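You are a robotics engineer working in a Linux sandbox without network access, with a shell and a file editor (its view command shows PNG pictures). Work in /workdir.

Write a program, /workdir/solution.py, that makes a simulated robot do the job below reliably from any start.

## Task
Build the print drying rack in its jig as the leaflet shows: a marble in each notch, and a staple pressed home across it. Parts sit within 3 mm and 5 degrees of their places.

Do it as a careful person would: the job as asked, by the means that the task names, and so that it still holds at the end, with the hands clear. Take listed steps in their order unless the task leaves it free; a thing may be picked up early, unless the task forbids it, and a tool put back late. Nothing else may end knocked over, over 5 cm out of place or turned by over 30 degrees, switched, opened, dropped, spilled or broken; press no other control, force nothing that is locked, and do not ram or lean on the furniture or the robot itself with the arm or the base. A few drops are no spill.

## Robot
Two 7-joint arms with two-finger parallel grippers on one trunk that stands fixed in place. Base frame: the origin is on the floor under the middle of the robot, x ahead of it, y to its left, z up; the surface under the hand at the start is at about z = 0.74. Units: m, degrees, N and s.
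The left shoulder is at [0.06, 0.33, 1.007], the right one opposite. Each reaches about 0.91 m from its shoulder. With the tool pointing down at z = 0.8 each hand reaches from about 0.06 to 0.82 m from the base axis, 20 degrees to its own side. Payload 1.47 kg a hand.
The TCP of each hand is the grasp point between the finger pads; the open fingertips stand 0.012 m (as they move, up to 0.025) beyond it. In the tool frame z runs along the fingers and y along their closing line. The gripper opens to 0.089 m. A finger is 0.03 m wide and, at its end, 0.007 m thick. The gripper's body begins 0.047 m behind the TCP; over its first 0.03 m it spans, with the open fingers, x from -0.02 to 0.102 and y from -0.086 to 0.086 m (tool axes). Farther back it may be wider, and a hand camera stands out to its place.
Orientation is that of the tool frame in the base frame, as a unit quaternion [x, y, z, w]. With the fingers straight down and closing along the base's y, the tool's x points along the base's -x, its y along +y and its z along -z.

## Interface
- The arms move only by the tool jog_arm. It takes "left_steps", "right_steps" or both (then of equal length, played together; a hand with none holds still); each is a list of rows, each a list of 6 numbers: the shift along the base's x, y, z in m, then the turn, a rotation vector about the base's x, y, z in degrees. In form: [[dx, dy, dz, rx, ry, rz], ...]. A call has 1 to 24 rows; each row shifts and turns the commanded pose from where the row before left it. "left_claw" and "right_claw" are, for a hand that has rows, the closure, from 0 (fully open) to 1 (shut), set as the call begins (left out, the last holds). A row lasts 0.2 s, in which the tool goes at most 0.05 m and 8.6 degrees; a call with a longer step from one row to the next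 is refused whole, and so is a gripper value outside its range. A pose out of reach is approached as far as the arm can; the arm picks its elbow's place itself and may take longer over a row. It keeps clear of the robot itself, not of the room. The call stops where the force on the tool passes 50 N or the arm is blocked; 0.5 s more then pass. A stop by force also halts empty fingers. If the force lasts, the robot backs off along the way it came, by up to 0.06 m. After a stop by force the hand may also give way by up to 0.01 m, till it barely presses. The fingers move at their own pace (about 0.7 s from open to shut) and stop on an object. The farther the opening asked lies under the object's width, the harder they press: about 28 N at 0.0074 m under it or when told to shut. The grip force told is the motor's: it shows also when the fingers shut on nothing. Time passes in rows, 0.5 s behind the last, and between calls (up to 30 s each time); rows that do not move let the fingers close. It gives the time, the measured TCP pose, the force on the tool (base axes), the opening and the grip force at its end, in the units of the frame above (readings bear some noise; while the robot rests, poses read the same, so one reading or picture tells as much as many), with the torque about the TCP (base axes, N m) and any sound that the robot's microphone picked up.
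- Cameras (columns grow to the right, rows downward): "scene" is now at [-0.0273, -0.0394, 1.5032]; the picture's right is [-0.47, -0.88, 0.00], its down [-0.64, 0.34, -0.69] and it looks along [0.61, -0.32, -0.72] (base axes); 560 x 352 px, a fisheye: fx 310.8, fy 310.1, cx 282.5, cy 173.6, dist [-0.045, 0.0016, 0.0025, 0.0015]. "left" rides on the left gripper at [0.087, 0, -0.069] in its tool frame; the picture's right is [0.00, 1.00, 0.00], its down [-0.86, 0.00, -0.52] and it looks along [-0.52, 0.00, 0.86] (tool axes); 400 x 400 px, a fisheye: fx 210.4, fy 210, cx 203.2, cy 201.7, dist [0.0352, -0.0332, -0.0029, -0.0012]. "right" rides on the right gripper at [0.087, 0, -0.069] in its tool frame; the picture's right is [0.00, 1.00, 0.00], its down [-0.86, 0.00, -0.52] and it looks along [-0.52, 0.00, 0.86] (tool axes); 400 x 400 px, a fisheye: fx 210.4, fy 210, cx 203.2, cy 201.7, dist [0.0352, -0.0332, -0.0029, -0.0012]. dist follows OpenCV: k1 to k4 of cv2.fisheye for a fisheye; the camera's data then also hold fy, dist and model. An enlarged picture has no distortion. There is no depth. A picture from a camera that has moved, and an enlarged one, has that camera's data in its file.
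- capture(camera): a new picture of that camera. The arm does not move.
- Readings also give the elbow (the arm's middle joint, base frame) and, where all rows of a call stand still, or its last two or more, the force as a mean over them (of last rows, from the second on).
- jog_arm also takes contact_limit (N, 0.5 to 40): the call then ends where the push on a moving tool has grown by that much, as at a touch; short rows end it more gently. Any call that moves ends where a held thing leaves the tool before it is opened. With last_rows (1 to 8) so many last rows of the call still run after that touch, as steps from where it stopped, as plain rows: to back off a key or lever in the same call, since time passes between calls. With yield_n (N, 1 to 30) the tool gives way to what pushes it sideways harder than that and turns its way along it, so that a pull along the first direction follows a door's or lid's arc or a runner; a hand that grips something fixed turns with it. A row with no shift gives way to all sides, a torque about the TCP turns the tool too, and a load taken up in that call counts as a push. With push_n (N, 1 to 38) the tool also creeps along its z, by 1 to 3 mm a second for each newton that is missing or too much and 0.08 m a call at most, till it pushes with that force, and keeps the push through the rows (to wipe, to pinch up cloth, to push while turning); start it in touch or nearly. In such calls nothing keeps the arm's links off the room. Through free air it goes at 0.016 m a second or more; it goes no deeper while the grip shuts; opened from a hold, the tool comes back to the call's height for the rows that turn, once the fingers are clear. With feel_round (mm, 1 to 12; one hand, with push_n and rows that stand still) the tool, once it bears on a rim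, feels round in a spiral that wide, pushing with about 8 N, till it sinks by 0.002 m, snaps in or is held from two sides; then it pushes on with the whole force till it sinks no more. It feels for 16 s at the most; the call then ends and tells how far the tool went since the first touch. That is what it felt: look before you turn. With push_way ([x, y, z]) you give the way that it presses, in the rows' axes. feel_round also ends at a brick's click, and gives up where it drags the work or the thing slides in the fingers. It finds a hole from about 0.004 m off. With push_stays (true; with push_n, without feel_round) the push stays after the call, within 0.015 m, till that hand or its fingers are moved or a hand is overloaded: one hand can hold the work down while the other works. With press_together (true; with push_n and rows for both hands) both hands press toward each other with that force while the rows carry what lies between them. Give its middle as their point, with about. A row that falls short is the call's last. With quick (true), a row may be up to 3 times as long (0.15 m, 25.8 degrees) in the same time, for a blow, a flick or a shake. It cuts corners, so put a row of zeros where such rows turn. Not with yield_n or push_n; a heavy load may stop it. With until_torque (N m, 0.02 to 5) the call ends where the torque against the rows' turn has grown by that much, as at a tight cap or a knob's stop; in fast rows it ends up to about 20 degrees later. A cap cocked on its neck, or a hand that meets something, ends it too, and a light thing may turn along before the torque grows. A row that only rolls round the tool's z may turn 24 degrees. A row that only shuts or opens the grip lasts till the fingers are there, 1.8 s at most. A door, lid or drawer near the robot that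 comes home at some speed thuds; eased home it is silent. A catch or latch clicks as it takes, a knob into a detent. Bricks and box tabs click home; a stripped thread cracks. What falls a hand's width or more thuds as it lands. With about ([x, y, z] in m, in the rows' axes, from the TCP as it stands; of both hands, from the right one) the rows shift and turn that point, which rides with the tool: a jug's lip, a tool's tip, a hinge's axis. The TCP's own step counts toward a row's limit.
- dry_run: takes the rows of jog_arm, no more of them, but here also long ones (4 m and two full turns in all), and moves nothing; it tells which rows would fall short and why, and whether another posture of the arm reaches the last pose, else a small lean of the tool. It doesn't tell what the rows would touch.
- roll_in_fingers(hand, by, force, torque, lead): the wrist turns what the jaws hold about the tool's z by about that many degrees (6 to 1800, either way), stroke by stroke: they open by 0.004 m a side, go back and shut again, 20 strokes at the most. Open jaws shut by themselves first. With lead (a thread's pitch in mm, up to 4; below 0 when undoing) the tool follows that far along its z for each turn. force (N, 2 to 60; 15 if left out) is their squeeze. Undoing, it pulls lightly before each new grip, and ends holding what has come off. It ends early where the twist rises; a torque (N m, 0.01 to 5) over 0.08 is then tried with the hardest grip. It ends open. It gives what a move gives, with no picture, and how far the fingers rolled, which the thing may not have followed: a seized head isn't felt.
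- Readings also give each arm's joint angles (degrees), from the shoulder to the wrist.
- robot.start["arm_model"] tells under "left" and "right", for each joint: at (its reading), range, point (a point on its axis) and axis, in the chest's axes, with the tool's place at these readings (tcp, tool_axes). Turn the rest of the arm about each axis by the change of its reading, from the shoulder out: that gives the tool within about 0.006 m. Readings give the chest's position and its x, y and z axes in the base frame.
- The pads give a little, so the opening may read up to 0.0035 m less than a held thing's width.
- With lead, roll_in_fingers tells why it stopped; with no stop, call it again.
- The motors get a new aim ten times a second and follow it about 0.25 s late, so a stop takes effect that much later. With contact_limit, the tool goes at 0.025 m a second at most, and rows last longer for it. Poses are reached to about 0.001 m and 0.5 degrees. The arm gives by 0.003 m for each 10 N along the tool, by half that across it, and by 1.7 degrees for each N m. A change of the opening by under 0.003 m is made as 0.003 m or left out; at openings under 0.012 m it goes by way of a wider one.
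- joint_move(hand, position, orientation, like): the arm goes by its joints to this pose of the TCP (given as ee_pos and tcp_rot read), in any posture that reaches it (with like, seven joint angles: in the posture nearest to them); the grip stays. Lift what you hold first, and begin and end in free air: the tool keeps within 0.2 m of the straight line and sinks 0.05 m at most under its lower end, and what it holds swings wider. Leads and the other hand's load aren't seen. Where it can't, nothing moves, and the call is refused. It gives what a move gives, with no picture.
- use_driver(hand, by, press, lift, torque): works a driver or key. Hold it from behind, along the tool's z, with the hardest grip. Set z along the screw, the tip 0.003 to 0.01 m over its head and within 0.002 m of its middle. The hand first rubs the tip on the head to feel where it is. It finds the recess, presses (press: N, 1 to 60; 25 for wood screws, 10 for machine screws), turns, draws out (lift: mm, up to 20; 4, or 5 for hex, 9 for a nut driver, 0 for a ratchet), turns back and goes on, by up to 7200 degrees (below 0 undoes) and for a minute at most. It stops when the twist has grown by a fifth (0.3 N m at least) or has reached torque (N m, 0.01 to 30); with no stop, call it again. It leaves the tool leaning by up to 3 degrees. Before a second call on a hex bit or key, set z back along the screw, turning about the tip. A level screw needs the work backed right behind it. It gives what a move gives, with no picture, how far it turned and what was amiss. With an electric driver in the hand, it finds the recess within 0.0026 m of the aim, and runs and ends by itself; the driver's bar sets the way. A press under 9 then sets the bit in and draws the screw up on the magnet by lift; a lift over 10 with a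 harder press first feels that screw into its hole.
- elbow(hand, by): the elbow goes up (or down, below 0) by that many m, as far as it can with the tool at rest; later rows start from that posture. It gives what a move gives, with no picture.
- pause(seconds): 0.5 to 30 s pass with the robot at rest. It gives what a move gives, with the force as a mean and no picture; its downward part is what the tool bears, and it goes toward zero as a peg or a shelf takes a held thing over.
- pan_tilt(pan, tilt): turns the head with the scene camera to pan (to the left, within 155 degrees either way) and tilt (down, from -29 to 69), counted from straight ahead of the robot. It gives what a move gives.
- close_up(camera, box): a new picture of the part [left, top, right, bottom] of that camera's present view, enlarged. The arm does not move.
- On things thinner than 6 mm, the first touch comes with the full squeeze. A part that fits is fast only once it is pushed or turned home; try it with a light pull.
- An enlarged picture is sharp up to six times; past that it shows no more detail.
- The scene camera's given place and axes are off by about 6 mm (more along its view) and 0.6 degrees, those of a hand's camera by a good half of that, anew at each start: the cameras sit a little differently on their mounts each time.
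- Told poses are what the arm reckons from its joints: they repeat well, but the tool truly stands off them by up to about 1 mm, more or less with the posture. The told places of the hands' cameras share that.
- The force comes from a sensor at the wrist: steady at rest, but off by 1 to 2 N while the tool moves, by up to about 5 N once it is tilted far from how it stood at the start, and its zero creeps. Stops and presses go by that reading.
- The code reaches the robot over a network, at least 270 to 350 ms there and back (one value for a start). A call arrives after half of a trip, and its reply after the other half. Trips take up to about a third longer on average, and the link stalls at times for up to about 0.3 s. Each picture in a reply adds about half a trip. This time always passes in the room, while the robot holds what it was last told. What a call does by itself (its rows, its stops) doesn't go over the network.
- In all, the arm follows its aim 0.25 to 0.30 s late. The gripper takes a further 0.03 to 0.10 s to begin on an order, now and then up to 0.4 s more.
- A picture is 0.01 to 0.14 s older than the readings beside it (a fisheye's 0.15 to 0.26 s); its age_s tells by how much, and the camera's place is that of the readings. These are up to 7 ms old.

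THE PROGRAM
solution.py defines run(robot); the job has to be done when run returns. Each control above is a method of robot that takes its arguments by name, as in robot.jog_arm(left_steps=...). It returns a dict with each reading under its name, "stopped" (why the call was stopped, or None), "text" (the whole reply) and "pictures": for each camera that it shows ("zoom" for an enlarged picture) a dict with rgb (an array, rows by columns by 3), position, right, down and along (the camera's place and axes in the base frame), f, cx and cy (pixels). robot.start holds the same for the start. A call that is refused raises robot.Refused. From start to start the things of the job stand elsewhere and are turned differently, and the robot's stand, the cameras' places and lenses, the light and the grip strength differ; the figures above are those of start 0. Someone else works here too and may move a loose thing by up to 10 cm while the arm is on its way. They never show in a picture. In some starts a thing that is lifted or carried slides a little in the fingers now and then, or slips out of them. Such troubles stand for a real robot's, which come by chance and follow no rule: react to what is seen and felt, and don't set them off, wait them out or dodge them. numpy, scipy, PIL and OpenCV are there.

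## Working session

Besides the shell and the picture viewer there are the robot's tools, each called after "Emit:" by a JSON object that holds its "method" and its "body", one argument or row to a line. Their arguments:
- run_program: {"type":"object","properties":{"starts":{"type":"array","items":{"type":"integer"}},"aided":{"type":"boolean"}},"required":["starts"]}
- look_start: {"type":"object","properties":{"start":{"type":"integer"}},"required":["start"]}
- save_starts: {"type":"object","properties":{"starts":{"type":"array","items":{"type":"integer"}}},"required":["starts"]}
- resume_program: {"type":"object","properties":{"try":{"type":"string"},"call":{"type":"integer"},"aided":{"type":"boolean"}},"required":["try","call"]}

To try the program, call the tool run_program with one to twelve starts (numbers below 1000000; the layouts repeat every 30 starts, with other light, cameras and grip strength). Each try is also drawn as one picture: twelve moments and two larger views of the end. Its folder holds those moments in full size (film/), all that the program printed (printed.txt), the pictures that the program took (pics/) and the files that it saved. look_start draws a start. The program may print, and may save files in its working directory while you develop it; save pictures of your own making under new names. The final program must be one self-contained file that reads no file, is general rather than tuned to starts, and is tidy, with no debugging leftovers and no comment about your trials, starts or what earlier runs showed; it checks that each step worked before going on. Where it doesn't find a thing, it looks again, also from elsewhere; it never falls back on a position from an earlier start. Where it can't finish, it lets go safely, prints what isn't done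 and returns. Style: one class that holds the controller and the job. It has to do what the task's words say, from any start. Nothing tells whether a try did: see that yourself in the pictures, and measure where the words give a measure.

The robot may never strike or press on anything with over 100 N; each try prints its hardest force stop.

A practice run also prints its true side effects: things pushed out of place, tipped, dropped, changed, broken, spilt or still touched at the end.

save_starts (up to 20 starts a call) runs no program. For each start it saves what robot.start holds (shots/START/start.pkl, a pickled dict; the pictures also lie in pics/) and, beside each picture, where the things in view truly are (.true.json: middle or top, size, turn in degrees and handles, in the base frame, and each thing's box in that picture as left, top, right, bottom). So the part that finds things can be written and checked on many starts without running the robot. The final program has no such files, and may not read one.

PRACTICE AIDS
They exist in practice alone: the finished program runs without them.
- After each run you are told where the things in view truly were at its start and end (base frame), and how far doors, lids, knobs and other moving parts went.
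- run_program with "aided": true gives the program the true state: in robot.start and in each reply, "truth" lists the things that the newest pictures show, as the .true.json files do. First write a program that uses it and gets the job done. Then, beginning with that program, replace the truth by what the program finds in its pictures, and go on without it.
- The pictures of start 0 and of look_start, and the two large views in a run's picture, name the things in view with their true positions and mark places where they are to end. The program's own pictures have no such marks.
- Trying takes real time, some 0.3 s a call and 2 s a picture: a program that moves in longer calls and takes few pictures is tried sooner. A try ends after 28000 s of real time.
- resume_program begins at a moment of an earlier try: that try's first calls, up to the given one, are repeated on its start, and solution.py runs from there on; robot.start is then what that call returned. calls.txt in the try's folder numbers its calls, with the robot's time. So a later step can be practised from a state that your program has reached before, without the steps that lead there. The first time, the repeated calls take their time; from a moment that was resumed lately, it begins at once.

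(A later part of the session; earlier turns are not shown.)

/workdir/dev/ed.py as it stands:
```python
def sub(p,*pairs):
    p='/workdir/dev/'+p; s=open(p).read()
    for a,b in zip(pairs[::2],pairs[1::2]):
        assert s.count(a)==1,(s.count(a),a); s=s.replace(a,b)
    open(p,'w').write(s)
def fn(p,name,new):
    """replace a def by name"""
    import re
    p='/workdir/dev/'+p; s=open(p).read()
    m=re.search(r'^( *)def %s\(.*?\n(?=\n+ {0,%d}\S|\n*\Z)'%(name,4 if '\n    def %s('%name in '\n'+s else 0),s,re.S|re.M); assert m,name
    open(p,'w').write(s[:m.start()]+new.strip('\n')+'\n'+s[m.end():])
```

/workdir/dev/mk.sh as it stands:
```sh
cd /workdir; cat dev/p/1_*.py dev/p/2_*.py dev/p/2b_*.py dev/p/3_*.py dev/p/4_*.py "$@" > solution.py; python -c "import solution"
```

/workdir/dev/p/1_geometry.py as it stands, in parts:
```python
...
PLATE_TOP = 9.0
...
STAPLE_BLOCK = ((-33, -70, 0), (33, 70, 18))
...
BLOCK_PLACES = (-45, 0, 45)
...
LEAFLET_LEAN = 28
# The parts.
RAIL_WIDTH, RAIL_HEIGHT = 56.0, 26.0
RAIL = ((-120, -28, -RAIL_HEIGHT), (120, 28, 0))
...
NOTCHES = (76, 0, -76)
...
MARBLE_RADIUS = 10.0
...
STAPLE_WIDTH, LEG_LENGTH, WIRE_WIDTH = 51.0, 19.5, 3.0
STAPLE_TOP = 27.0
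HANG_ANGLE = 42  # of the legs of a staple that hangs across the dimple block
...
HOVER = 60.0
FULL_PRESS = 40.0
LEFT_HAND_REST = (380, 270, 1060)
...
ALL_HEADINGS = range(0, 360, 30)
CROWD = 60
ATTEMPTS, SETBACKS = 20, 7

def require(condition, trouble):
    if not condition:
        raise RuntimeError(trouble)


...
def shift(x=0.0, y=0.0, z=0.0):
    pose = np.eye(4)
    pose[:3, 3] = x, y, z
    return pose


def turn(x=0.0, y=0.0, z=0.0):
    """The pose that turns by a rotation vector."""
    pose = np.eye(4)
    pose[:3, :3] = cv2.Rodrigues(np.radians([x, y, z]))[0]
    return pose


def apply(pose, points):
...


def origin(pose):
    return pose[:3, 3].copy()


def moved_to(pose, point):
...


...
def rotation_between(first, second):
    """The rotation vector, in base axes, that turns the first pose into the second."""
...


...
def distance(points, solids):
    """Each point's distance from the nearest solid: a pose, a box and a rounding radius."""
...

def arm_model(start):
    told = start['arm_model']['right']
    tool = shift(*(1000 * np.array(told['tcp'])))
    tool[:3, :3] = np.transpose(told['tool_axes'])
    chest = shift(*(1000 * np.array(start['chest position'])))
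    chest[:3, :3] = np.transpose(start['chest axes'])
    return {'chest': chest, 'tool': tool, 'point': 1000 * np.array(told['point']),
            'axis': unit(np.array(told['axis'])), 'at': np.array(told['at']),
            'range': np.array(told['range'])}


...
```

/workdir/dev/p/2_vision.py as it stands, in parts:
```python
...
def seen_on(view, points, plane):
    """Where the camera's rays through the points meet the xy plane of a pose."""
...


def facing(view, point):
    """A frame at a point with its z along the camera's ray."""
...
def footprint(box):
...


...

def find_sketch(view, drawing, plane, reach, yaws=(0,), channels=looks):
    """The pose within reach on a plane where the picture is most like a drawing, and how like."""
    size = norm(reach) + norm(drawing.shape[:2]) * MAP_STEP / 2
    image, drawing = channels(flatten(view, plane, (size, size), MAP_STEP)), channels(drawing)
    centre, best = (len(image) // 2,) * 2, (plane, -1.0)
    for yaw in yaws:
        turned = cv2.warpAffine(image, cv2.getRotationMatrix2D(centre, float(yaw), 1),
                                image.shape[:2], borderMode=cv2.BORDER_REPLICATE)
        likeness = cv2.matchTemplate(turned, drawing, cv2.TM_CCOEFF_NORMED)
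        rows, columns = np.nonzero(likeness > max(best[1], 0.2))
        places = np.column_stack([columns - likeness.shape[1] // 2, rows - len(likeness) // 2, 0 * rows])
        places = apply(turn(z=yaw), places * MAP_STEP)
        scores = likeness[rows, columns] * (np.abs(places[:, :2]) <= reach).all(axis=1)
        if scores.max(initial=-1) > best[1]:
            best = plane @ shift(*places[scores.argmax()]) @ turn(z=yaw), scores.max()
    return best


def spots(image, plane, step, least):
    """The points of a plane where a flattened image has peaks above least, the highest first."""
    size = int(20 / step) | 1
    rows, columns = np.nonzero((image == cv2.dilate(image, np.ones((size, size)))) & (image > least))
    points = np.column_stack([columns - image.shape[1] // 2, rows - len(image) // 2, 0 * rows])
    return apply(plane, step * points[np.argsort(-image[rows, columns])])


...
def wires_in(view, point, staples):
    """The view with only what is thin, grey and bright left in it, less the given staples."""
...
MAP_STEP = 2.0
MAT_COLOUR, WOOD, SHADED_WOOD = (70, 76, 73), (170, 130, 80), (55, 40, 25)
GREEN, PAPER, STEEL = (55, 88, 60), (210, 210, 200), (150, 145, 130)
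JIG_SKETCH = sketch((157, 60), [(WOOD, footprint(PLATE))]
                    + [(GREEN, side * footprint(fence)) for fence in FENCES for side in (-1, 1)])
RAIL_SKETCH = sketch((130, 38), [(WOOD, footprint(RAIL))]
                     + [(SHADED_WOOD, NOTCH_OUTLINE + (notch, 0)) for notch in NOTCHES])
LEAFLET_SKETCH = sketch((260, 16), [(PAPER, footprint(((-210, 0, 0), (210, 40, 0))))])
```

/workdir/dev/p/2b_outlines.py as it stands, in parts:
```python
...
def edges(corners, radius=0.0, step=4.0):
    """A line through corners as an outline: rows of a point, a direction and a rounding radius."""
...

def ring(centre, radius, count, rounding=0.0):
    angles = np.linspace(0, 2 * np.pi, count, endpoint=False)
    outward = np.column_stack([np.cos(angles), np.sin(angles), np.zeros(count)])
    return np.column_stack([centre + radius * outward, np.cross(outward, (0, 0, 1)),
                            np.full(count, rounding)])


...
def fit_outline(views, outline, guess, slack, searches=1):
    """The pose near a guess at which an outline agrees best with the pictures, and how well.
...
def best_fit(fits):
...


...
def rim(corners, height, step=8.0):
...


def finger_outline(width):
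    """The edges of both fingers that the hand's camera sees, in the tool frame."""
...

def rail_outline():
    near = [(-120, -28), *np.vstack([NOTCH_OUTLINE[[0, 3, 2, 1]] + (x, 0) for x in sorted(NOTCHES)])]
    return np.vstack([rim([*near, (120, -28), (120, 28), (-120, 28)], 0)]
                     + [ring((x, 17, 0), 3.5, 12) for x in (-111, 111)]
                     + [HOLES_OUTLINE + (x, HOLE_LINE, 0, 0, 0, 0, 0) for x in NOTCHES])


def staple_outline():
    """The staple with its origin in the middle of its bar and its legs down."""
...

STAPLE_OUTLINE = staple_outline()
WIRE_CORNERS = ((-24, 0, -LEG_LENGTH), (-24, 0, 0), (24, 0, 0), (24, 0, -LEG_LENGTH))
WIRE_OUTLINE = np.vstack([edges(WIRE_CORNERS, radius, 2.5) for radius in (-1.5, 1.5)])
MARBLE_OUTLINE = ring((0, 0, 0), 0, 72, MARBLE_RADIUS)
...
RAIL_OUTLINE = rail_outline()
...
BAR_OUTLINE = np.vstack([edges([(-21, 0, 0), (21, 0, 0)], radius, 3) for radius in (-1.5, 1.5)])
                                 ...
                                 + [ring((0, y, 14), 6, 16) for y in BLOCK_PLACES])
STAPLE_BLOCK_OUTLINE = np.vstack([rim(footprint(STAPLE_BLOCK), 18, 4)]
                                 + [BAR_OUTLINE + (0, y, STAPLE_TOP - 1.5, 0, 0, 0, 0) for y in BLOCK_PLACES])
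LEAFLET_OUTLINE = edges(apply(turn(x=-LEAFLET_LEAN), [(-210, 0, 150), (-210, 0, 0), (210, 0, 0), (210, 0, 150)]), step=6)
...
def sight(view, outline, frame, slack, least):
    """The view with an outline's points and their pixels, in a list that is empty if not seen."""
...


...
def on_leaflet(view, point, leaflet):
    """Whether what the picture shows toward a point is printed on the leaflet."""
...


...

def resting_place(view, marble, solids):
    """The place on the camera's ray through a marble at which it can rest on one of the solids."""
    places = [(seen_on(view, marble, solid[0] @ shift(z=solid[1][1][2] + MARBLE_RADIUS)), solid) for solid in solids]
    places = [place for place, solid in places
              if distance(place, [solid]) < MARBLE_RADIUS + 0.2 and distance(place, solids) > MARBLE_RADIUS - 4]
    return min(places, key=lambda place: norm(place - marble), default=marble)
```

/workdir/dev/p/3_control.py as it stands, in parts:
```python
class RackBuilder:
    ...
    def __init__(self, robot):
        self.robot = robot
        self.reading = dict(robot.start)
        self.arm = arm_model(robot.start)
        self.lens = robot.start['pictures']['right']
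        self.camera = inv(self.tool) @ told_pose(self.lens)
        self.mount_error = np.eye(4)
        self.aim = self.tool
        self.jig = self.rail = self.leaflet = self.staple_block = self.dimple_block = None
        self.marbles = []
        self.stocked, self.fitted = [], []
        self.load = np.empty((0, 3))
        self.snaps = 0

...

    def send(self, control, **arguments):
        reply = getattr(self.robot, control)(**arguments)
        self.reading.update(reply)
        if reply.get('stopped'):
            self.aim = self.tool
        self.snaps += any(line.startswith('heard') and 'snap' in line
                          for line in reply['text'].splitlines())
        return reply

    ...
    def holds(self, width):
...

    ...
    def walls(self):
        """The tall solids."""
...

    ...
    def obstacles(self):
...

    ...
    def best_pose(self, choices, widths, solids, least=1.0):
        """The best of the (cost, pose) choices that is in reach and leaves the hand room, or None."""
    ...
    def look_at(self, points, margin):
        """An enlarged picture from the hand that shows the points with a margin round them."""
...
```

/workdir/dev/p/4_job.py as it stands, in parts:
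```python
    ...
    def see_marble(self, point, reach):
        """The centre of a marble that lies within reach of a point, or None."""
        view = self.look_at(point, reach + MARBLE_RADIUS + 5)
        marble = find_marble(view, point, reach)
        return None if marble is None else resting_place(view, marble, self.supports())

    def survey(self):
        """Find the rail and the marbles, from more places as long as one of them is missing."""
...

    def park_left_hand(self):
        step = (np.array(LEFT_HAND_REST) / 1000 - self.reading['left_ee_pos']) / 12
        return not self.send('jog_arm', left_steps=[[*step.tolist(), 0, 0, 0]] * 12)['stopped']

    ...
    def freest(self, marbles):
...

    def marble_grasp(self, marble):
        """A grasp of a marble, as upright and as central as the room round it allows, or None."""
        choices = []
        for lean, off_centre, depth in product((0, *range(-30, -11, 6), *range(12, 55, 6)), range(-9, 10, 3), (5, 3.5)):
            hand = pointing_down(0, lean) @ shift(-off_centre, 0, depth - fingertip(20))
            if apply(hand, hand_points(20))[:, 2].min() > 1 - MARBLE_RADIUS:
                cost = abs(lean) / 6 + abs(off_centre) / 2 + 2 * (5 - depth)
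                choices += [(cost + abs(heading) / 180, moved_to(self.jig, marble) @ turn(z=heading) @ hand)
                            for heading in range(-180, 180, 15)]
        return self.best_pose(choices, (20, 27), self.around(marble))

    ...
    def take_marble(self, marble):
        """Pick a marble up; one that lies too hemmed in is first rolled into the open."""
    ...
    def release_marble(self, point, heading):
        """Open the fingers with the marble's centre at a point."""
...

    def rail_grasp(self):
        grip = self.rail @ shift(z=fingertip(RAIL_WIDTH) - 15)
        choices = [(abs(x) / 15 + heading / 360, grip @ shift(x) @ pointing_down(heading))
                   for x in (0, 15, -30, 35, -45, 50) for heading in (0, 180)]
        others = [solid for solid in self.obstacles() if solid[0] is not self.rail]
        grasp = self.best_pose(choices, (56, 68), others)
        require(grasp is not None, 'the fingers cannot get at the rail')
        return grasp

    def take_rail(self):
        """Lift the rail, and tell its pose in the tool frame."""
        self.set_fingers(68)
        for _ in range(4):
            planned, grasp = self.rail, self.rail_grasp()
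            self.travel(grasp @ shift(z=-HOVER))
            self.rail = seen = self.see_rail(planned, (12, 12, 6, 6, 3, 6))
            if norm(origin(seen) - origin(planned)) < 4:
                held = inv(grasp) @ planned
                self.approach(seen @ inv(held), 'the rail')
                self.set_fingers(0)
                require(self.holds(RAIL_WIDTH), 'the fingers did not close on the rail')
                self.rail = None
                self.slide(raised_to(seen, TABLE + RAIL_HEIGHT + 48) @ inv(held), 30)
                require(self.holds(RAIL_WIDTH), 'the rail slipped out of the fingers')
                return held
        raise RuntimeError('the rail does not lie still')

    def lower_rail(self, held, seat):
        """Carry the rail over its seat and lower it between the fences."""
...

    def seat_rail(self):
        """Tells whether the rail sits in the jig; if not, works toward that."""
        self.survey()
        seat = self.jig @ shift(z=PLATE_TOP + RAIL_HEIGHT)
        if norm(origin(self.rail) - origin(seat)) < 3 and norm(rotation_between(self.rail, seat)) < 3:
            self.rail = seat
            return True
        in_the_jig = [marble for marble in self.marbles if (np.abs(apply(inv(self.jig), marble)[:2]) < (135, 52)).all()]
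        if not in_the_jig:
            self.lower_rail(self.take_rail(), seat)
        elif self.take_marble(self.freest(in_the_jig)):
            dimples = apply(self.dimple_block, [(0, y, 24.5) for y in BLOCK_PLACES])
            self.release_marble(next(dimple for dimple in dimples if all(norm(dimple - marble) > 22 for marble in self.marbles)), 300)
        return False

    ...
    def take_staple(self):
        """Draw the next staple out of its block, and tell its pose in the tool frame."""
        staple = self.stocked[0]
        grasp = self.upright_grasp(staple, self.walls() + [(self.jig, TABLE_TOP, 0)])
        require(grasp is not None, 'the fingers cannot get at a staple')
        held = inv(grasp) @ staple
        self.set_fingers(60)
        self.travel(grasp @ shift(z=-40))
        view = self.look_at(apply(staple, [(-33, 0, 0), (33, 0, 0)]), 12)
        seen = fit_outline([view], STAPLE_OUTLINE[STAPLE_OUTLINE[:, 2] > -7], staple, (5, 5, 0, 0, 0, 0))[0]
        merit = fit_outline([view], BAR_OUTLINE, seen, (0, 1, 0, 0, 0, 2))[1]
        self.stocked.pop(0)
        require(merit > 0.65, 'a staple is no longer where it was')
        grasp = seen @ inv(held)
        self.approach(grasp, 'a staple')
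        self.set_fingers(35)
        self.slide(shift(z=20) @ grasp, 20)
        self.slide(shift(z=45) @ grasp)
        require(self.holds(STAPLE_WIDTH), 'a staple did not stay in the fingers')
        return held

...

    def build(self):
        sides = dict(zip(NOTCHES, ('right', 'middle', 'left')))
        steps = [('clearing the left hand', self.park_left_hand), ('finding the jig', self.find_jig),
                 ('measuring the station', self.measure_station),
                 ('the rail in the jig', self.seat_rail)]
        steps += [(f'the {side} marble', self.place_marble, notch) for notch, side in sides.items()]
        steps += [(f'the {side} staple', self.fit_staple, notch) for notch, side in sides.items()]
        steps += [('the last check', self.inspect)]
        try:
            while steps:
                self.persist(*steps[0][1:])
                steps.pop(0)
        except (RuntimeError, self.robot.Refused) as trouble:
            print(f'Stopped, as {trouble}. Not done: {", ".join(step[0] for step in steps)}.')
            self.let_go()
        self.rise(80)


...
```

```bash
cd /workdir/dev; sed -i "s/require(merit > 0.65, 'a staple is no longer/require(merit > 0.55, 'a staple is no longer/" p/4_job.py; bash mk.sh; awk 'length>104{print FILENAME":"FNR": "$0}' p/*.py; python - <<'E'
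import re,ast
s=open('/workdir/solution.py').read(); t=ast.parse(s)
names=[n.name for n in ast.walk(t) if isinstance(n,ast.FunctionDef)]+[x.id for n in t.body if isinstance(n,ast.Assign) for tt in n.targets for x in ast.walk(tt) if isinstance(x,ast.Name)]
print([n for n in names if len(re.findall(r'\b%s\b'%n,s))<2])
print([n.name for n in ast.walk(t) if isinstance(n,ast.FunctionDef) and not ast.get_docstring(n) and n.end_lineno-n.lineno>3])
E
python -m pyflakes ../solution.py; python -m pycodestyle --version
```

```text
p/1_geometry.py:36:                *(((left, -28, -22), (right, 28, 0)) for left, right in ((-120, -91), (-64, -15), (12, 61), (88, 120))))
p/2_vision.py:109:         places = np.column_stack([columns - likeness.shape[1] // 2, rows - len(likeness) // 2, 0 * rows])
p/2b_outlines.py:93:             jitter = np.repeat(changes[:CROWD], 3, axis=0) + random.normal(0, blur / lever, (3 * CROWD, 6))
p/2b_outlines.py:171:                                  + [BAR_OUTLINE + (0, y, STAPLE_TOP - 1.5, 0, 0, 0, 0) for y in BLOCK_PLACES])
p/2b_outlines.py:172: LEAFLET_OUTLINE = edges(apply(turn(x=-LEAFLET_LEAN), [(-210, 0, 150), (-210, 0, 0), (210, 0, 0), (210, 0, 150)]), step=6)
p/2b_outlines.py:186:     foot, likeness = find_sketch(view, LEAFLET_SKETCH, jig @ shift(y=150), (130, 120), range(-30, 31, 3), paleness)
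p/2b_outlines.py:198:     found, _ = find_sketch(view, RAIL_SKETCH, jig @ shift(0, -50, RAIL_HEIGHT + 4), (240, 200), range(0, 360, 6))
p/2b_outlines.py:209:     pose, merit = best_fit(fit_outline([view], MARBLE_OUTLINE, facing(view, guess), (8, 8, depth, 0, 0, 0))
p/2b_outlines.py:210:                            for guess in (point, *blue) if norm(guess - point) < reach for depth in (5, 25))
p/2b_outlines.py:236:     places = [(seen_on(view, marble, solid[0] @ shift(z=solid[1][1][2] + MARBLE_RADIUS)), solid) for solid in solids]
p/2b_outlines.py:238:               if distance(place, [solid]) < MARBLE_RADIUS + 0.2 and distance(place, solids) > MARBLE_RADIUS - 4]
p/3_control.py:108:         require(norm(origin(self.tool) - origin(grasp)) < 3, f'the fingers met something beside {thing}')
p/4_job.py:30:                 if not (counted or on_leaflet(view, spot, self.leaflet) or len(self.marbles) == len(NOTCHES)):
p/4_job.py:56:             found, likeness = best_fit(find_sketch(view, JIG_SKETCH, plane, (300, 300), range(-12, 13, 3))
p/4_job.py:86:                 view = self.look_at(apply(tool, [(5, side * (width / 2 + 12), 15) for side in (-1, 1)]), 8)
p/4_job.py:104:         return [solid for solid in self.obstacles() if distance(marble - (0, 0, MARBLE_RADIUS), [solid]) > 2]
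p/4_job.py:112:         for lean, off_centre, depth in product((0, *range(-30, -11, 6), *range(12, 55, 6)), range(-9, 10, 3), (5, 3.5)):
p/4_job.py:116:                 choices += [(cost + abs(heading) / 180, moved_to(self.jig, marble) @ turn(z=heading) @ hand)
p/4_job.py:177:         require(marble is not None and self.holds(2 * MARBLE_RADIUS), 'a marble slipped out of the fingers')
p/4_job.py:206:         rail, merit = best_fit(fit_outline([view], RAIL_OUTLINE, guess @ shift(x), slack, 2) for x in NOTCHES)
p/4_job.py:258:         in_the_jig = [marble for marble in self.marbles if (np.abs(apply(inv(self.jig), marble)[:2]) < (135, 52)).all()]
p/4_job.py:263:             self.release_marble(next(dimple for dimple in dimples if all(norm(dimple - marble) > 22 for marble in self.marbles)), 300)
p/4_job.py:282:         staple, merit = fit_outline(views, WIRE_OUTLINE, bar @ turn(x=tilt), (12, 2.5, 2.5, tilt_slack, 3, 3), 24)
p/4_job.py:292:                 wires = wires_in(self.look_at(origin(piece), 80), origin(piece), self.stocked + self.fitted)
p/4_job.py:313:         for width, headings, points in ((STAPLE_WIDTH, (90, 270), ((0, 0, -8), (0, 0, -2), (0, 0, -16))),
p/4_job.py:374:                 require(staple is not None and staple[2, 2] > 0.55, 'a staple does not hang on the dimple block')
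p/4_job.py:399:         seen = fit_outline([view], STAPLE_OUTLINE[STAPLE_OUTLINE[:, 2] > -7], staple, (5, 5, 0, 0, 0, 0))[0]
p/4_job.py:414:             view = self.look_at(apply(holes, [(x, 0, z) for x in (-27, 27) for z in (0, LEG_LENGTH + 20)]), 8)
p/4_job.py:430:         hover = self.best_pose([(0, holes @ above), (1, holes @ turn(z=180) @ above)], (51,), self.walls(), 6)
['disc', 'run', '__init__', 'STEEL']
['arm_model', 'ring', 'rail_outline', 'misfit', 'poses', 'misfit', '__init__', 'send', 'rail_grasp', 'build']
python3.13: No module named pyflakes
python3.13: No module named pycodestyle
```

```bash
cd /workdir/dev; cp -r p p_v2; cat > /tmp/e.py <<'E'
import sys; sys.path.insert(0,'/workdir/dev')
from ed import *
G,V,O,C,J='p/1_geometry.py','p/2_vision.py','p/2b_outlines.py','p/3_control.py','p/4_job.py'
sub(G,"""               *(((left, -28, -22), (right, 28, 0)) for left, right in ((-120, -91), (-64, -15), (12, 61), (88, 120))))""",
"""               *(((left, -28, -22), (right, 28, 0))
                 for left, right in ((-120, -91), (-64, -15), (12, 61), (88, 120))))""",
"CROWD = 60\nATTEMPTS, SETBACKS = 20, 7","\n# Searching and trying.\nCROWD = 60  # poses that a search for an outline keeps\nATTEMPTS, SETBACKS = 20, 7  # allowed for each step",
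"FULL_PRESS = 40.0","FULL_PRESS = 40.0  # newtons",
"def arm_model(start):\n",'def arm_model(start):\n    """The right arm\'s joints as the robot describes them."""\n',
"RAIL_WIDTH, RAIL_HEIGHT = 56.0","RAIL_WIDTH, RAIL_HEIGHT = 56.0")
fn(V,'disc','@@'); s=open(V).read().replace('@@\n\n\n',''); open(V,'w').write(s)
sub(V,"GREEN, PAPER, STEEL = (55, 88, 60), (210, 210, 200), (150, 145, 130)","GREEN, PAPER = (55, 88, 60), (210, 210, 200)",
"""        places = np.column_stack([columns - likeness.shape[1] // 2, rows - len(likeness) // 2, 0 * rows])
        places = apply(turn(z=yaw), places * MAP_STEP)
""","""        places = apply(turn(z=yaw), MAP_STEP * from_middle(likeness, rows, columns))
""","""    points = np.column_stack([columns - image.shape[1] // 2, rows - len(image) // 2, 0 * rows])
    return apply(plane, step * points[np.argsort(-image[rows, columns])])""","""    return apply(plane, step * from_middle(image, rows, columns)[np.argsort(-image[rows, columns])])""",
"def find_sketch(",'''def from_middle(image, rows, columns):
    """Pixels as points counted from the middle of an image."""
    return np.column_stack([columns - image.shape[1] // 2, rows - len(image) // 2, 0 * rows])


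def find_sketch(''')
sub(O,"""            jitter = np.repeat(changes[:CROWD], 3, axis=0) + random.normal(0, blur / lever, (3 * CROWD, 6))""",
"""            jitter = random.normal(np.repeat(changes[:CROWD], 3, axis=0), blur / lever)""",
"""STAPLE_BLOCK_OUTLINE = np.vstack([rim(footprint(STAPLE_BLOCK), 18, 4)]
                                 + [BAR_OUTLINE + (0, y, STAPLE_TOP - 1.5, 0, 0, 0, 0) for y in BLOCK_PLACES])""",
"""STAPLE_BLOCK_OUTLINE = np.vstack([rim(footprint(STAPLE_BLOCK), 18, 4)]
                                 + [BAR_OUTLINE + (0, y, STOCK_HEIGHT, 0, 0, 0, 0) for y in BLOCK_PLACES])""",
"""LEAFLET_OUTLINE = edges(apply(turn(x=-LEAFLET_LEAN), [(-210, 0, 150), (-210, 0, 0), (210, 0, 0), (210, 0, 150)]), step=6)""",
"""LEAFLET_OUTLINE = edges(apply(turn(x=-LEAFLET_LEAN),
                              [(-210, 0, 150), (-210, 0, 0), (210, 0, 0), (210, 0, 150)]), step=6)""",
"""    foot, likeness = find_sketch(view, LEAFLET_SKETCH, jig @ shift(y=150), (130, 120), range(-30, 31, 3), paleness)""",
"""    foot, likeness = find_sketch(view, LEAFLET_SKETCH, jig @ shift(y=150), (130, 120),
                                 range(-30, 31, 3), paleness)""",
"""    found, _ = find_sketch(view, RAIL_SKETCH, jig @ shift(0, -50, RAIL_HEIGHT + 4), (240, 200), range(0, 360, 6))""",
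"""    plane = jig @ shift(0, -50, RAIL_HEIGHT + 4)
    found, _ = find_sketch(view, RAIL_SKETCH, plane, (240, 200), range(0, 360, 6))""",
"""    pose, merit = best_fit(fit_outline([view], MARBLE_OUTLINE, facing(view, guess), (8, 8, depth, 0, 0, 0))
                           for guess in (point, *blue) if norm(guess - point) < reach for depth in (5, 25))""",
"""    guesses = [facing(view, guess) for guess in (point, *blue) if norm(guess - point) < reach]
    pose, merit = best_fit(fit_outline([view], MARBLE_OUTLINE, guess, (8, 8, depth, 0, 0, 0))
                           for guess in guesses for depth in (5, 25))""",
"STAPLE_OUTLINE = staple_outline()\n","STAPLE_OUTLINE = staple_outline()\nSTAPLE_TOP_OUTLINE = STAPLE_OUTLINE[STAPLE_OUTLINE[:, 2] > -7]\n",
"def ring(centre, radius, count, rounding=0.0):\n",'def ring(centre, radius, count, rounding=0.0):\n    """A level circle as an outline."""\n',
"def rail_outline():\n",'def rail_outline():\n    """The rail\'s top with its notches, eyelets and holes."""\n')
fn(O,'resting_place','''
def resting_place(view, marble, solids):
    """The place on the camera's ray through a marble at which it can rest on one of the solids."""
    places = []
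    for solid in solids:
        pose, (_, high), _ = solid
        place = seen_on(view, marble, pose @ shift(z=high[2] + MARBLE_RADIUS))
        if distance(place, [solid]) < MARBLE_RADIUS + 0.2 and distance(place, solids) > MARBLE_RADIUS - 4:
            places.append(place)
    return min(places, key=lambda place: norm(place - marble), default=marble)
''')
sub(G,"STAPLE_TOP = 27.0","STOCK_HEIGHT = 25.5  # of the bar of a staple that stands in its block")
sub(C,"""        require(norm(origin(self.tool) - origin(grasp)) < 3, f'the fingers met something beside {thing}')""",
"""        arrived = norm(origin(self.tool) - origin(grasp)) < 3
        require(arrived, f'the fingers met something beside {thing}')""",
"    def send(self, control, **arguments):\n",'    def send(self, control, **arguments):\n        """Call a control, and keep its readings and the snaps that were heard."""\n',
"""        self.aim = self.tool
        self.jig =""","""        self.aim = self.tool  # the pose last commanded
        self.jig =""",
"self.stocked, self.fitted = [], []","self.stocked, self.fitted = [], []  # the poses of staples",
"""        self.load = np.empty((0, 3))
        self.snaps""","""        self.load = np.empty((0, 3))  # points on the held rail, in the tool frame
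        self.snaps""")
sub(J,"STAPLE_TOP - 1.5","STOCK_HEIGHT",
"""                if not (counted or on_leaflet(view, spot, self.leaflet) or len(self.marbles) == len(NOTCHES)):""",
"""                printed = on_leaflet(view, spot, self.leaflet)
                if not (counted or printed or len(self.marbles) == len(NOTCHES)):""",
"""            found, likeness = best_fit(find_sketch(view, JIG_SKETCH, plane, (300, 300), range(-12, 13, 3))
                                       for view in views)""","""            found, likeness = best_fit(
                find_sketch(view, JIG_SKETCH, plane, (300, 300), range(-12, 13, 3)) for view in views)""",
"""                view = self.look_at(apply(tool, [(5, side * (width / 2 + 12), 15) for side in (-1, 1)]), 8)
                fingers += sight(view, finger_outline(width), tool, (20, 14, 22, 2, 2, 2), 1.0)""",
"""                tips = apply(tool, [(5, side * (width / 2 + 12), 15) for side in (-1, 1)])
                view = self.look_at(tips, 8)
                fingers += sight(view, finger_outline(width), tool, (20, 14, 22, 2, 2, 2), 1.0)""",
"""        return [solid for solid in self.obstacles() if distance(marble - (0, 0, MARBLE_RADIUS), [solid]) > 2]""",
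"""        foot = marble - (0, 0, MARBLE_RADIUS)
        return [solid for solid in self.obstacles() if distance(foot, [solid]) > 2]""",
"""        choices = []
        for lean, off_centre, depth in product((0, *range(-30, -11, 6), *range(12, 55, 6)), range(-9, 10, 3), (5, 3.5)):""",
"""        centre, choices = moved_to(self.jig, marble), []
        leans = (0, *range(-30, -11, 6), *range(12, 55, 6))
        for lean, off_centre, depth in product(leans, range(-9, 10, 3), (5, 3.5)):""",
"moved_to(self.jig, marble) @ turn(z=heading) @ hand)","centre @ turn(z=heading) @ hand)",
"""        require(marble is not None and self.holds(2 * MARBLE_RADIUS), 'a marble slipped out of the fingers')""",
"""        require(marble is not None and self.holds(2 * MARBLE_RADIUS), 'a marble slipped out')""",
"""        rail, merit = best_fit(fit_outline([view], RAIL_OUTLINE, guess @ shift(x), slack, 2) for x in NOTCHES)""",
"""        rail, merit = best_fit(fit_outline([view], RAIL_OUTLINE, guess @ shift(x), slack, 2)
                               for x in NOTCHES)""",
"""        staple, merit = fit_outline(views, WIRE_OUTLINE, bar @ turn(x=tilt), (12, 2.5, 2.5, tilt_slack, 3, 3), 24)""",
"""        slack = (12, 2.5, 2.5, tilt_slack, 3, 3)
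        staple, merit = fit_outline(views, WIRE_OUTLINE, bar @ turn(x=tilt), slack, 24)""",
"""                wires = wires_in(self.look_at(origin(piece), 80), origin(piece), self.stocked + self.fitted)""",
"""                view = self.look_at(origin(piece), 80)
                wires = wires_in(view, origin(piece), self.stocked + self.fitted)""",
"""        for width, headings, points in ((STAPLE_WIDTH, (90, 270), ((0, 0, -8), (0, 0, -2), (0, 0, -16))),
                                        (WIRE_WIDTH, (0, 180), ((0, 0, 0), (-16, 0, 0), (16, 0, 0)))):""",
"""        by_ends = STAPLE_WIDTH, (90, 270), [(0, 0, -8), (0, 0, -2), (0, 0, -16)]
        across_bar = WIRE_WIDTH, (0, 180), [(0, 0, 0), (-16, 0, 0), (16, 0, 0)]
        for width, headings, points in (by_ends, across_bar):""",
"""                require(staple is not None and staple[2, 2] > 0.55, 'a staple does not hang on the dimple block')""",
"""                hangs = staple is not None and staple[2, 2] > 0.55
                require(hangs, 'a staple does not hang on the dimple block')""",
"STAPLE_OUTLINE[STAPLE_OUTLINE[:, 2] > -7]","STAPLE_TOP_OUTLINE",
"""        for _ in range(4):
            view = self.look_at(apply(holes, [(x, 0, z) for x in (-27, 27) for z in (0, LEG_LENGTH + 20)]), 8)""",
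"""        corners = apply(holes, [(x, 0, z) for x in (-27, 27) for z in (0, LEG_LENGTH + 20)])
        for _ in range(4):
            view = self.look_at(corners, 8)""",
"""        hover = self.best_pose([(0, holes @ above), (1, holes @ turn(z=180) @ above)], (51,), self.walls(), 6)""",
"""        choices = [(0, holes @ above), (1, holes @ turn(z=180) @ above)]
        hover = self.best_pose(choices, (STAPLE_WIDTH,), self.walls(), 6)""",
"    def rail_grasp(self):\n",'    def rail_grasp(self):\n        """A grasp across the rail, as near its middle as the room beside it allows."""\n',
"    def build(self):\n",'    def build(self):\n        """Do the steps in their order, and end with the hand clear."""\n',
"    def park_left_hand(self):\n",'    def park_left_hand(self):\n        """Take the left hand out of the right arm\'s way."""\n')
fn(J,'seat_rail','''
    def set_aside(self, marble):
        """Put a marble into a free dimple."""
        if self.take_marble(marble):
            dimples = apply(self.dimple_block, [(0, y, 24.5) for y in BLOCK_PLACES])
            free = [at for at in dimples if all(norm(at - other) > 22 for other in self.marbles)]
            self.release_marble(free[0], 300)

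    def seat_rail(self):
        """Tells whether the rail sits in the jig; if not, works toward that."""
        self.survey()
        seat = self.jig @ shift(z=PLATE_TOP + RAIL_HEIGHT)
        if norm(origin(self.rail) - origin(seat)) < 3 and norm(rotation_between(self.rail, seat)) < 3:
            self.rail = seat
            return True
        in_the_jig = [marble for marble in self.marbles
                      if (np.abs(apply(inv(self.jig), marble)[:2]) < (135, 52)).all()]
        if in_the_jig:
            self.set_aside(self.freest(in_the_jig))
        else:
            self.lower_rail(self.take_rail(), seat)
        return False
''')
E
python /tmp/e.py; bash mk.sh; awk 'length>106{print FILENAME":"FNR": "$0}' p/*.py; grep -n -B3 -A2 "^class RackBuilder\|^# -----.*pictures\|^# -----.*outlines" ../solution.py; wc -l ../solution.py; grep -n "truth\|open(\|print(" ../solution.py
```

```text
223-    return fit.x if reached and arm_gaps(points, axes, solids).min() > 8 else None
224-
225-
226:# ---------------------------------------------------------------- pictures
227-
228-def told_pose(picture):
--
377-LEAFLET_SKETCH = sketch((260, 16), [(PAPER, footprint(((-210, 0, 0), (210, 40, 0))))])
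378-
379-
380:# ---------------------------------------------------------------- outlines
381-
382-def edges(corners, radius=0.0, step=4.0):
--
628-    return min(places, key=lambda place: norm(place - marble), default=marble)
629-
630-
631:class RackBuilder:
632-    """Drives the right arm through the steps of the leaflet, checking each of them."""
633-
1369 ../solution.py
314:def footprint(box):
373:JIG_SKETCH = sketch((157, 60), [(WOOD, footprint(PLATE))]
374:                    + [(GREEN, side * footprint(fence)) for fence in FENCES for side in (-1, 1)])
375:RAIL_SKETCH = sketch((130, 38), [(WOOD, footprint(RAIL))]
377:LEAFLET_SKETCH = sketch((260, 16), [(PAPER, footprint(((-210, 0, 0), (210, 40, 0))))])
544:JIG_OUTLINE = np.vstack([rim(footprint(PLATE), PLATE_TOP - 1, 6)] + [ring(at, 3.7, 12) for at in SCREWS]
550:DIMPLE_BLOCK_OUTLINE = np.vstack([rim(footprint(DIMPLE_BLOCK), 14, 4)]
552:STAPLE_BLOCK_OUTLINE = np.vstack([rim(footprint(STAPLE_BLOCK), 18, 4)]
1363:            print(f'Stopped, as {trouble}. Not done: {", ".join(step[0] for step in steps)}.')
```

Emit:
{"method": "run_program", "body": {
  "starts": [210,211,212,213,214,215,216,217,218,219,220,221],
  "aided": false
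}}

```text
start 210: the program ran to its end; ended at 532 s after 237 calls; force stops 0; side effects: none; picture: runs/033_start210/film.png
truly, at the start (base frame, m): notched rail middle [0.437, -0.226, 0.753], turned 58.0 degrees; blue marble middle [0.646, -0.314, 0.75], turned -158.0 degrees; blue marble middle [0.604, -0.108, 0.759], turned -129.0 degrees; blue marble middle [0.609, -0.212, 0.759], turned 47.0 degrees; wire staple middle [0.5, -0.005, 0.757], turned -90.0 degrees; wire staple middle [0.545, -0.005, 0.757], turned -90.0 degrees; wire staple middle [0.59, -0.005, 0.757], turned -90.0 degrees; blue bundle middle [0.565, 0.105, 0.748], turned 0.0 degrees; white sample box right front ear middle [0.478, 0.187, 0.741], turned to -0.0 degrees (shut 90.0, open 0.0); white sample box right side middle [0.565, 0.187, 0.741], turned to 0.0 degrees (shut 90.0, open 0.0); white sample box right back ear middle [0.653, 0.187, 0.741], turned to 0.0 degrees (shut 90.0, open 0.0); drying rack leaflet middle [0.798, -0.248, 0.873], turned -96.0 degrees; white sample box wall top middle [0.447, 0.34, 0.741], turned to -0.0 degrees (shut 90.0, open 0.0); white sample box front wall middle [0.477, 0.34, 0.741], turned to -0.0 degrees (shut 90.0, open 0.0); white sample box inner wall middle [0.418, 0.34, 0.741], turned to -0.0 degrees (shut 90.0, open 0.0); white sample box middle [0.565, 0.34, 0.741], turned -90.0 degrees
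truly, at the end (base frame, m): notched rail middle [0.585, -0.205, 0.762], turned -90.0 degrees; blue marble middle [0.584, -0.125, 0.763], turned -68.0 degrees; blue marble middle [0.584, -0.202, 0.763], turned -29.0 degrees; blue marble middle [0.584, -0.278, 0.763], turned 58.0 degrees; wire staple middle [0.582, -0.281, 0.768], turned -90.0 degrees; wire staple middle [0.582, -0.205, 0.768], turned -90.0 degrees; wire staple middle [0.582, -0.129, 0.768], turned -90.0 degrees; drying rack leaflet middle [0.798, -0.248, 0.873], turned -96.0 degrees; white sample box inner wall middle [0.418, 0.34, 0.741], turned to -0.0 degrees (shut 90.0, open 0.0); white sample box wall top middle [0.447, 0.34, 0.741], turned to -0.0 degrees (shut 90.0, open 0.0); white sample box front wall middle [0.477, 0.34, 0.741], turned to -0.0 degrees (shut 90.0, open 0.0); blue bundle middle [0.565, 0.105, 0.748], turned 0.0 degrees; white sample box right front ear middle [0.478, 0.187, 0.741], turned to -0.0 degrees (shut 90.0, open 0.0); white sample box middle [0.565, 0.34, 0.741], turned -90.0 degrees; white sample box right side middle [0.565, 0.187, 0.741], turned to 0.0 degrees (shut 90.0, open 0.0); white sample box left front ear middle [0.478, 0.493, 0.741], turned to -0.0 degrees (shut 90.0, open 0.0)
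truly, parts that move: white sample box right front ear turns from 90 (shut) to 0 (open) degrees: -0 at the start, -0 to -0 on the way, -0 at the end; white sample box right side turns from 90 (shut) to 0 (open) degrees: 0 at the start, 0 to 0 on the way, 0 at the end; white sample box right back ear turns from 90 (shut) to 0 (open) degrees: 0 at the start, 0 to 0 on the way, 0 at the end; white sample box wall top turns from 90 (shut) to 0 (open) degrees: -0 at the start, -0 to -0 on the way, -0 at the end; white sample box front wall turns from 90 (shut) to 0 (open) degrees: -0 at the start, -0 to -0 on the way, -0 at the end; white sample box inner wall turns from 90 (shut) to 0 (open) degrees: -0 at the start, -0 to -0 on the way, -0 at the end; white sample box left front ear turns from 90 (shut) to 0 (open) degrees: -0 at the start, -0 to -0 on the way, -0 at the end; white sample box right lid wing turns from 90 (shut) to 0 (open) degrees: 0 at the start, 0 to 0 on the way, 0 at the end

start 211: the program ran to its end; ended at 450 s after 195 calls; force stops 0; side effects: none; picture: runs/033_start211/film.png
truly, at the start (base frame, m): notched rail middle [0.442, -0.258, 0.753], turned -114.0 degrees; blue marble middle [0.485, -0.497, 0.75], turned 150.0 degrees; blue marble middle [0.567, -0.483, 0.75], turned -164.0 degrees; blue marble middle [0.629, -0.496, 0.75], turned -125.0 degrees; wire staple middle [0.5, -0.055, 0.757], turned -90.0 degrees; wire staple middle [0.545, -0.055, 0.757], turned -90.0 degrees; wire staple middle [0.59, -0.055, 0.757], turned -90.0 degrees; blue bundle middle [0.565, 0.055, 0.748], turned 0.0 degrees; white sample box right front ear middle [0.478, 0.137, 0.741], turned to -0.0 degrees (shut 90.0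, open 0.0); white sample box right side middle [0.565, 0.137, 0.741], turned to 0.0 degrees (shut 90.0, open 0.0); white sample box right back ear middle [0.653, 0.137, 0.741], turned to 0.0 degrees (shut 90.0, open 0.0); white sample box right lid wing middle [0.739, 0.149, 0.741], turned to 0.0 degrees (shut 90.0, open 0.0); white sample box front wall middle [0.477, 0.29, 0.741], turned to -0.0 degrees (shut 90.0, open 0.0); white sample box wall top middle [0.447, 0.29, 0.741], turned to -0.0 degrees (shut 90.0, open 0.0); drying rack leaflet middle [0.792, -0.29, 0.873], turned -80.0 degrees; white sample box middle [0.565, 0.29, 0.741], turned -90.0 degrees
truly, at the end (base frame, m): notched rail middle [0.585, -0.255, 0.762], turned -90.0 degrees; blue marble middle [0.584, -0.253, 0.763], turned -30.0 degrees; blue marble middle [0.584, -0.177, 0.763], turned 17.0 degrees; blue marble middle [0.584, -0.329, 0.763], turned 55.0 degrees; wire staple middle [0.582, -0.331, 0.768], turned -90.0 degrees; wire staple middle [0.582, -0.255, 0.768], turned -90.0 degrees; wire staple middle [0.582, -0.179, 0.768], turned -90.0 degrees; drying rack leaflet middle [0.792, -0.29, 0.873], turned -80.0 degrees; white sample box inner wall middle [0.418, 0.29, 0.741], turned to -0.0 degrees (shut 90.0, open 0.0); white sample box wall top middle [0.447, 0.29, 0.741], turned to -0.0 degrees (shut 90.0, open 0.0); white sample box front wall middle [0.477, 0.29, 0.741], turned to -0.0 degrees (shut 90.0, open 0.0); blue bundle middle [0.565, 0.055, 0.748], turned 0.0 degrees; white sample box right front ear middle [0.478, 0.137, 0.741], turned to -0.0 degrees (shut 90.0, open 0.0); white sample box middle [0.565, 0.29, 0.741], turned -90.0 degrees; white sample box left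 front ear middle [0.478, 0.443, 0.741], turned to -0.0 degrees (shut 90.0, open 0.0); white sample box right side middle [0.565, 0.137, 0.741], turned to 0.0 degrees (shut 90.0, open 0.0)
truly, parts that move: white sample box right front ear turns from 90 (shut) to 0 (open) degrees: -0 at the start, -0 to -0 on the way, -0 at the end; white sample box right side turns from 90 (shut) to 0 (open) degrees: 0 at the start, 0 to 0 on the way, 0 at the end; white sample box right back ear turns from 90 (shut) to 0 (open) degrees: 0 at the start, 0 to 0 on the way, 0 at the end; white sample box right lid wing turns from 90 (shut) to 0 (open) degrees: 0 at the start, 0 to 0 on the way, 0 at the end; white sample box front wall turns from 90 (shut) to 0 (open) degrees: -0 at the start, -0 to -0 on the way, -0 at the end; white sample box wall top turns from 90 (shut) to 0 (open) degrees: -0 at the start, -0 to -0 on the way, -0 at the end; white sample box inner wall turns from 90 (shut) to 0 (open) degrees: -0 at the start, -0 to -0 on the way, -0 at the end; white sample box left front ear turns from 90 (shut) to 0 (open) degrees: -0 at the start, -0 to -0 on the way, -0 at the end

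start 212: the program ran to its end; ended at 474 s after 203 calls; force stops 0; side effects: none; picture: runs/033_start212/film.png
truly, at the start (base frame, m): notched rail middle [0.506, -0.19, 0.753], turned -94.0 degrees; blue marble middle [0.744, -0.453, 0.75], turned -53.0 degrees; blue marble middle [0.624, -0.202, 0.75], turned 178.0 degrees; blue marble middle [0.607, -0.472, 0.75], turned 112.0 degrees; wire staple middle [0.6, -0.005, 0.757], turned -90.0 degrees; white sample box right front ear middle [0.578, 0.187, 0.741], turned to -0.0 degrees (shut 90.0, open 0.0); blue bundle middle [0.665, 0.105, 0.748], turned 0.0 degrees; white sample box inner wall middle [0.518, 0.34, 0.741], turned to -0.0 degrees (shut 90.0, open 0.0); white sample box right side middle [0.665, 0.187, 0.741], turned to 0.0 degrees (shut 90.0, open 0.0); white sample box wall top middle [0.547, 0.34, 0.741], turned to -0.0 degrees (shut 90.0, open 0.0); white sample box front wall middle [0.577, 0.34, 0.741], turned to -0.0 degrees (shut 90.0, open 0.0); white sample box middle [0.665, 0.34, 0.741], turned -90.0 degrees; white sample box right back ear middle [0.753, 0.187, 0.741], turned to 0.0 degrees (shut 90.0, open 0.0)
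truly, at the end (base frame, m): notched rail middle [0.685, -0.205, 0.762], turned -90.0 degrees; blue marble middle [0.684, -0.279, 0.763], turned 127.0 degrees; blue marble middle [0.684, -0.127, 0.763], turned -91.0 degrees; blue marble middle [0.684, -0.204, 0.763], turned -66.0 degrees; wire staple middle [0.682, -0.281, 0.768], turned -90.0 degrees; wire staple middle [0.682, -0.205, 0.768], turned -90.0 degrees; wire staple middle [0.682, -0.129, 0.768], turned -90.0 degrees; drying rack leaflet middle [0.888, -0.16, 0.873], turned -99.0 degrees; blue bundle middle [0.665, 0.105, 0.748], turned 0.0 degrees; white sample box inner wall middle [0.518, 0.34, 0.741], turned to -0.0 degrees (shut 90.0, open 0.0); white sample box wall top middle [0.547, 0.34, 0.741], turned to -0.0 degrees (shut 90.0, open 0.0); white sample box front wall middle [0.577, 0.34, 0.741], turned to -0.0 degrees (shut 90.0, open 0.0); white sample box right front ear middle [0.578, 0.187, 0.741], turned to -0.0 degrees (shut 90.0, open 0.0); white sample box right side middle [0.665, 0.187, 0.741], turned to 0.0 degrees (shut 90.0, open 0.0); white sample box right back ear middle [0.753, 0.187, 0.741], turned to 0.0 degrees (shut 90.0, open 0.0); white sample box middle [0.665, 0.34, 0.741], turned -90.0 degrees
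truly, parts that move: white sample box right front ear turns from 90 (shut) to 0 (open) degrees: -0 at the start, -0 to -0 on the way, -0 at the end; white sample box inner wall turns from 90 (shut) to 0 (open) degrees: -0 at the start, -0 to -0 on the way, -0 at the end; white sample box right side turns from 90 (shut) to 0 (open) degrees: 0 at the start, 0 to 0 on the way, 0 at the end; white sample box wall top turns from 90 (shut) to 0 (open) degrees: -0 at the start, -0 to -0 on the way, -0 at the end; white sample box front wall turns from 90 (shut) to 0 (open) degrees: -0 at the start, -0 to -0 on the way, -0 at the end; white sample box right back ear turns from 90 (shut) to 0 (open) degrees: 0 at the start, 0 to 0 on the way, 0 at the end; white sample box left front ear turns from 90 (shut) to 0 (open) degrees: -0 at the start, -0 to -0 on the way, -0 at the end; white sample box right lid wing turns from 90 (shut) to 0 (open) degrees: 0 at the start, 0 to 0 on the way, 0 at the end

start 213: the program ran to its end; ended at 429 s after 195 calls; force stops 0; side effects: none; picture: runs/033_start213/film.png
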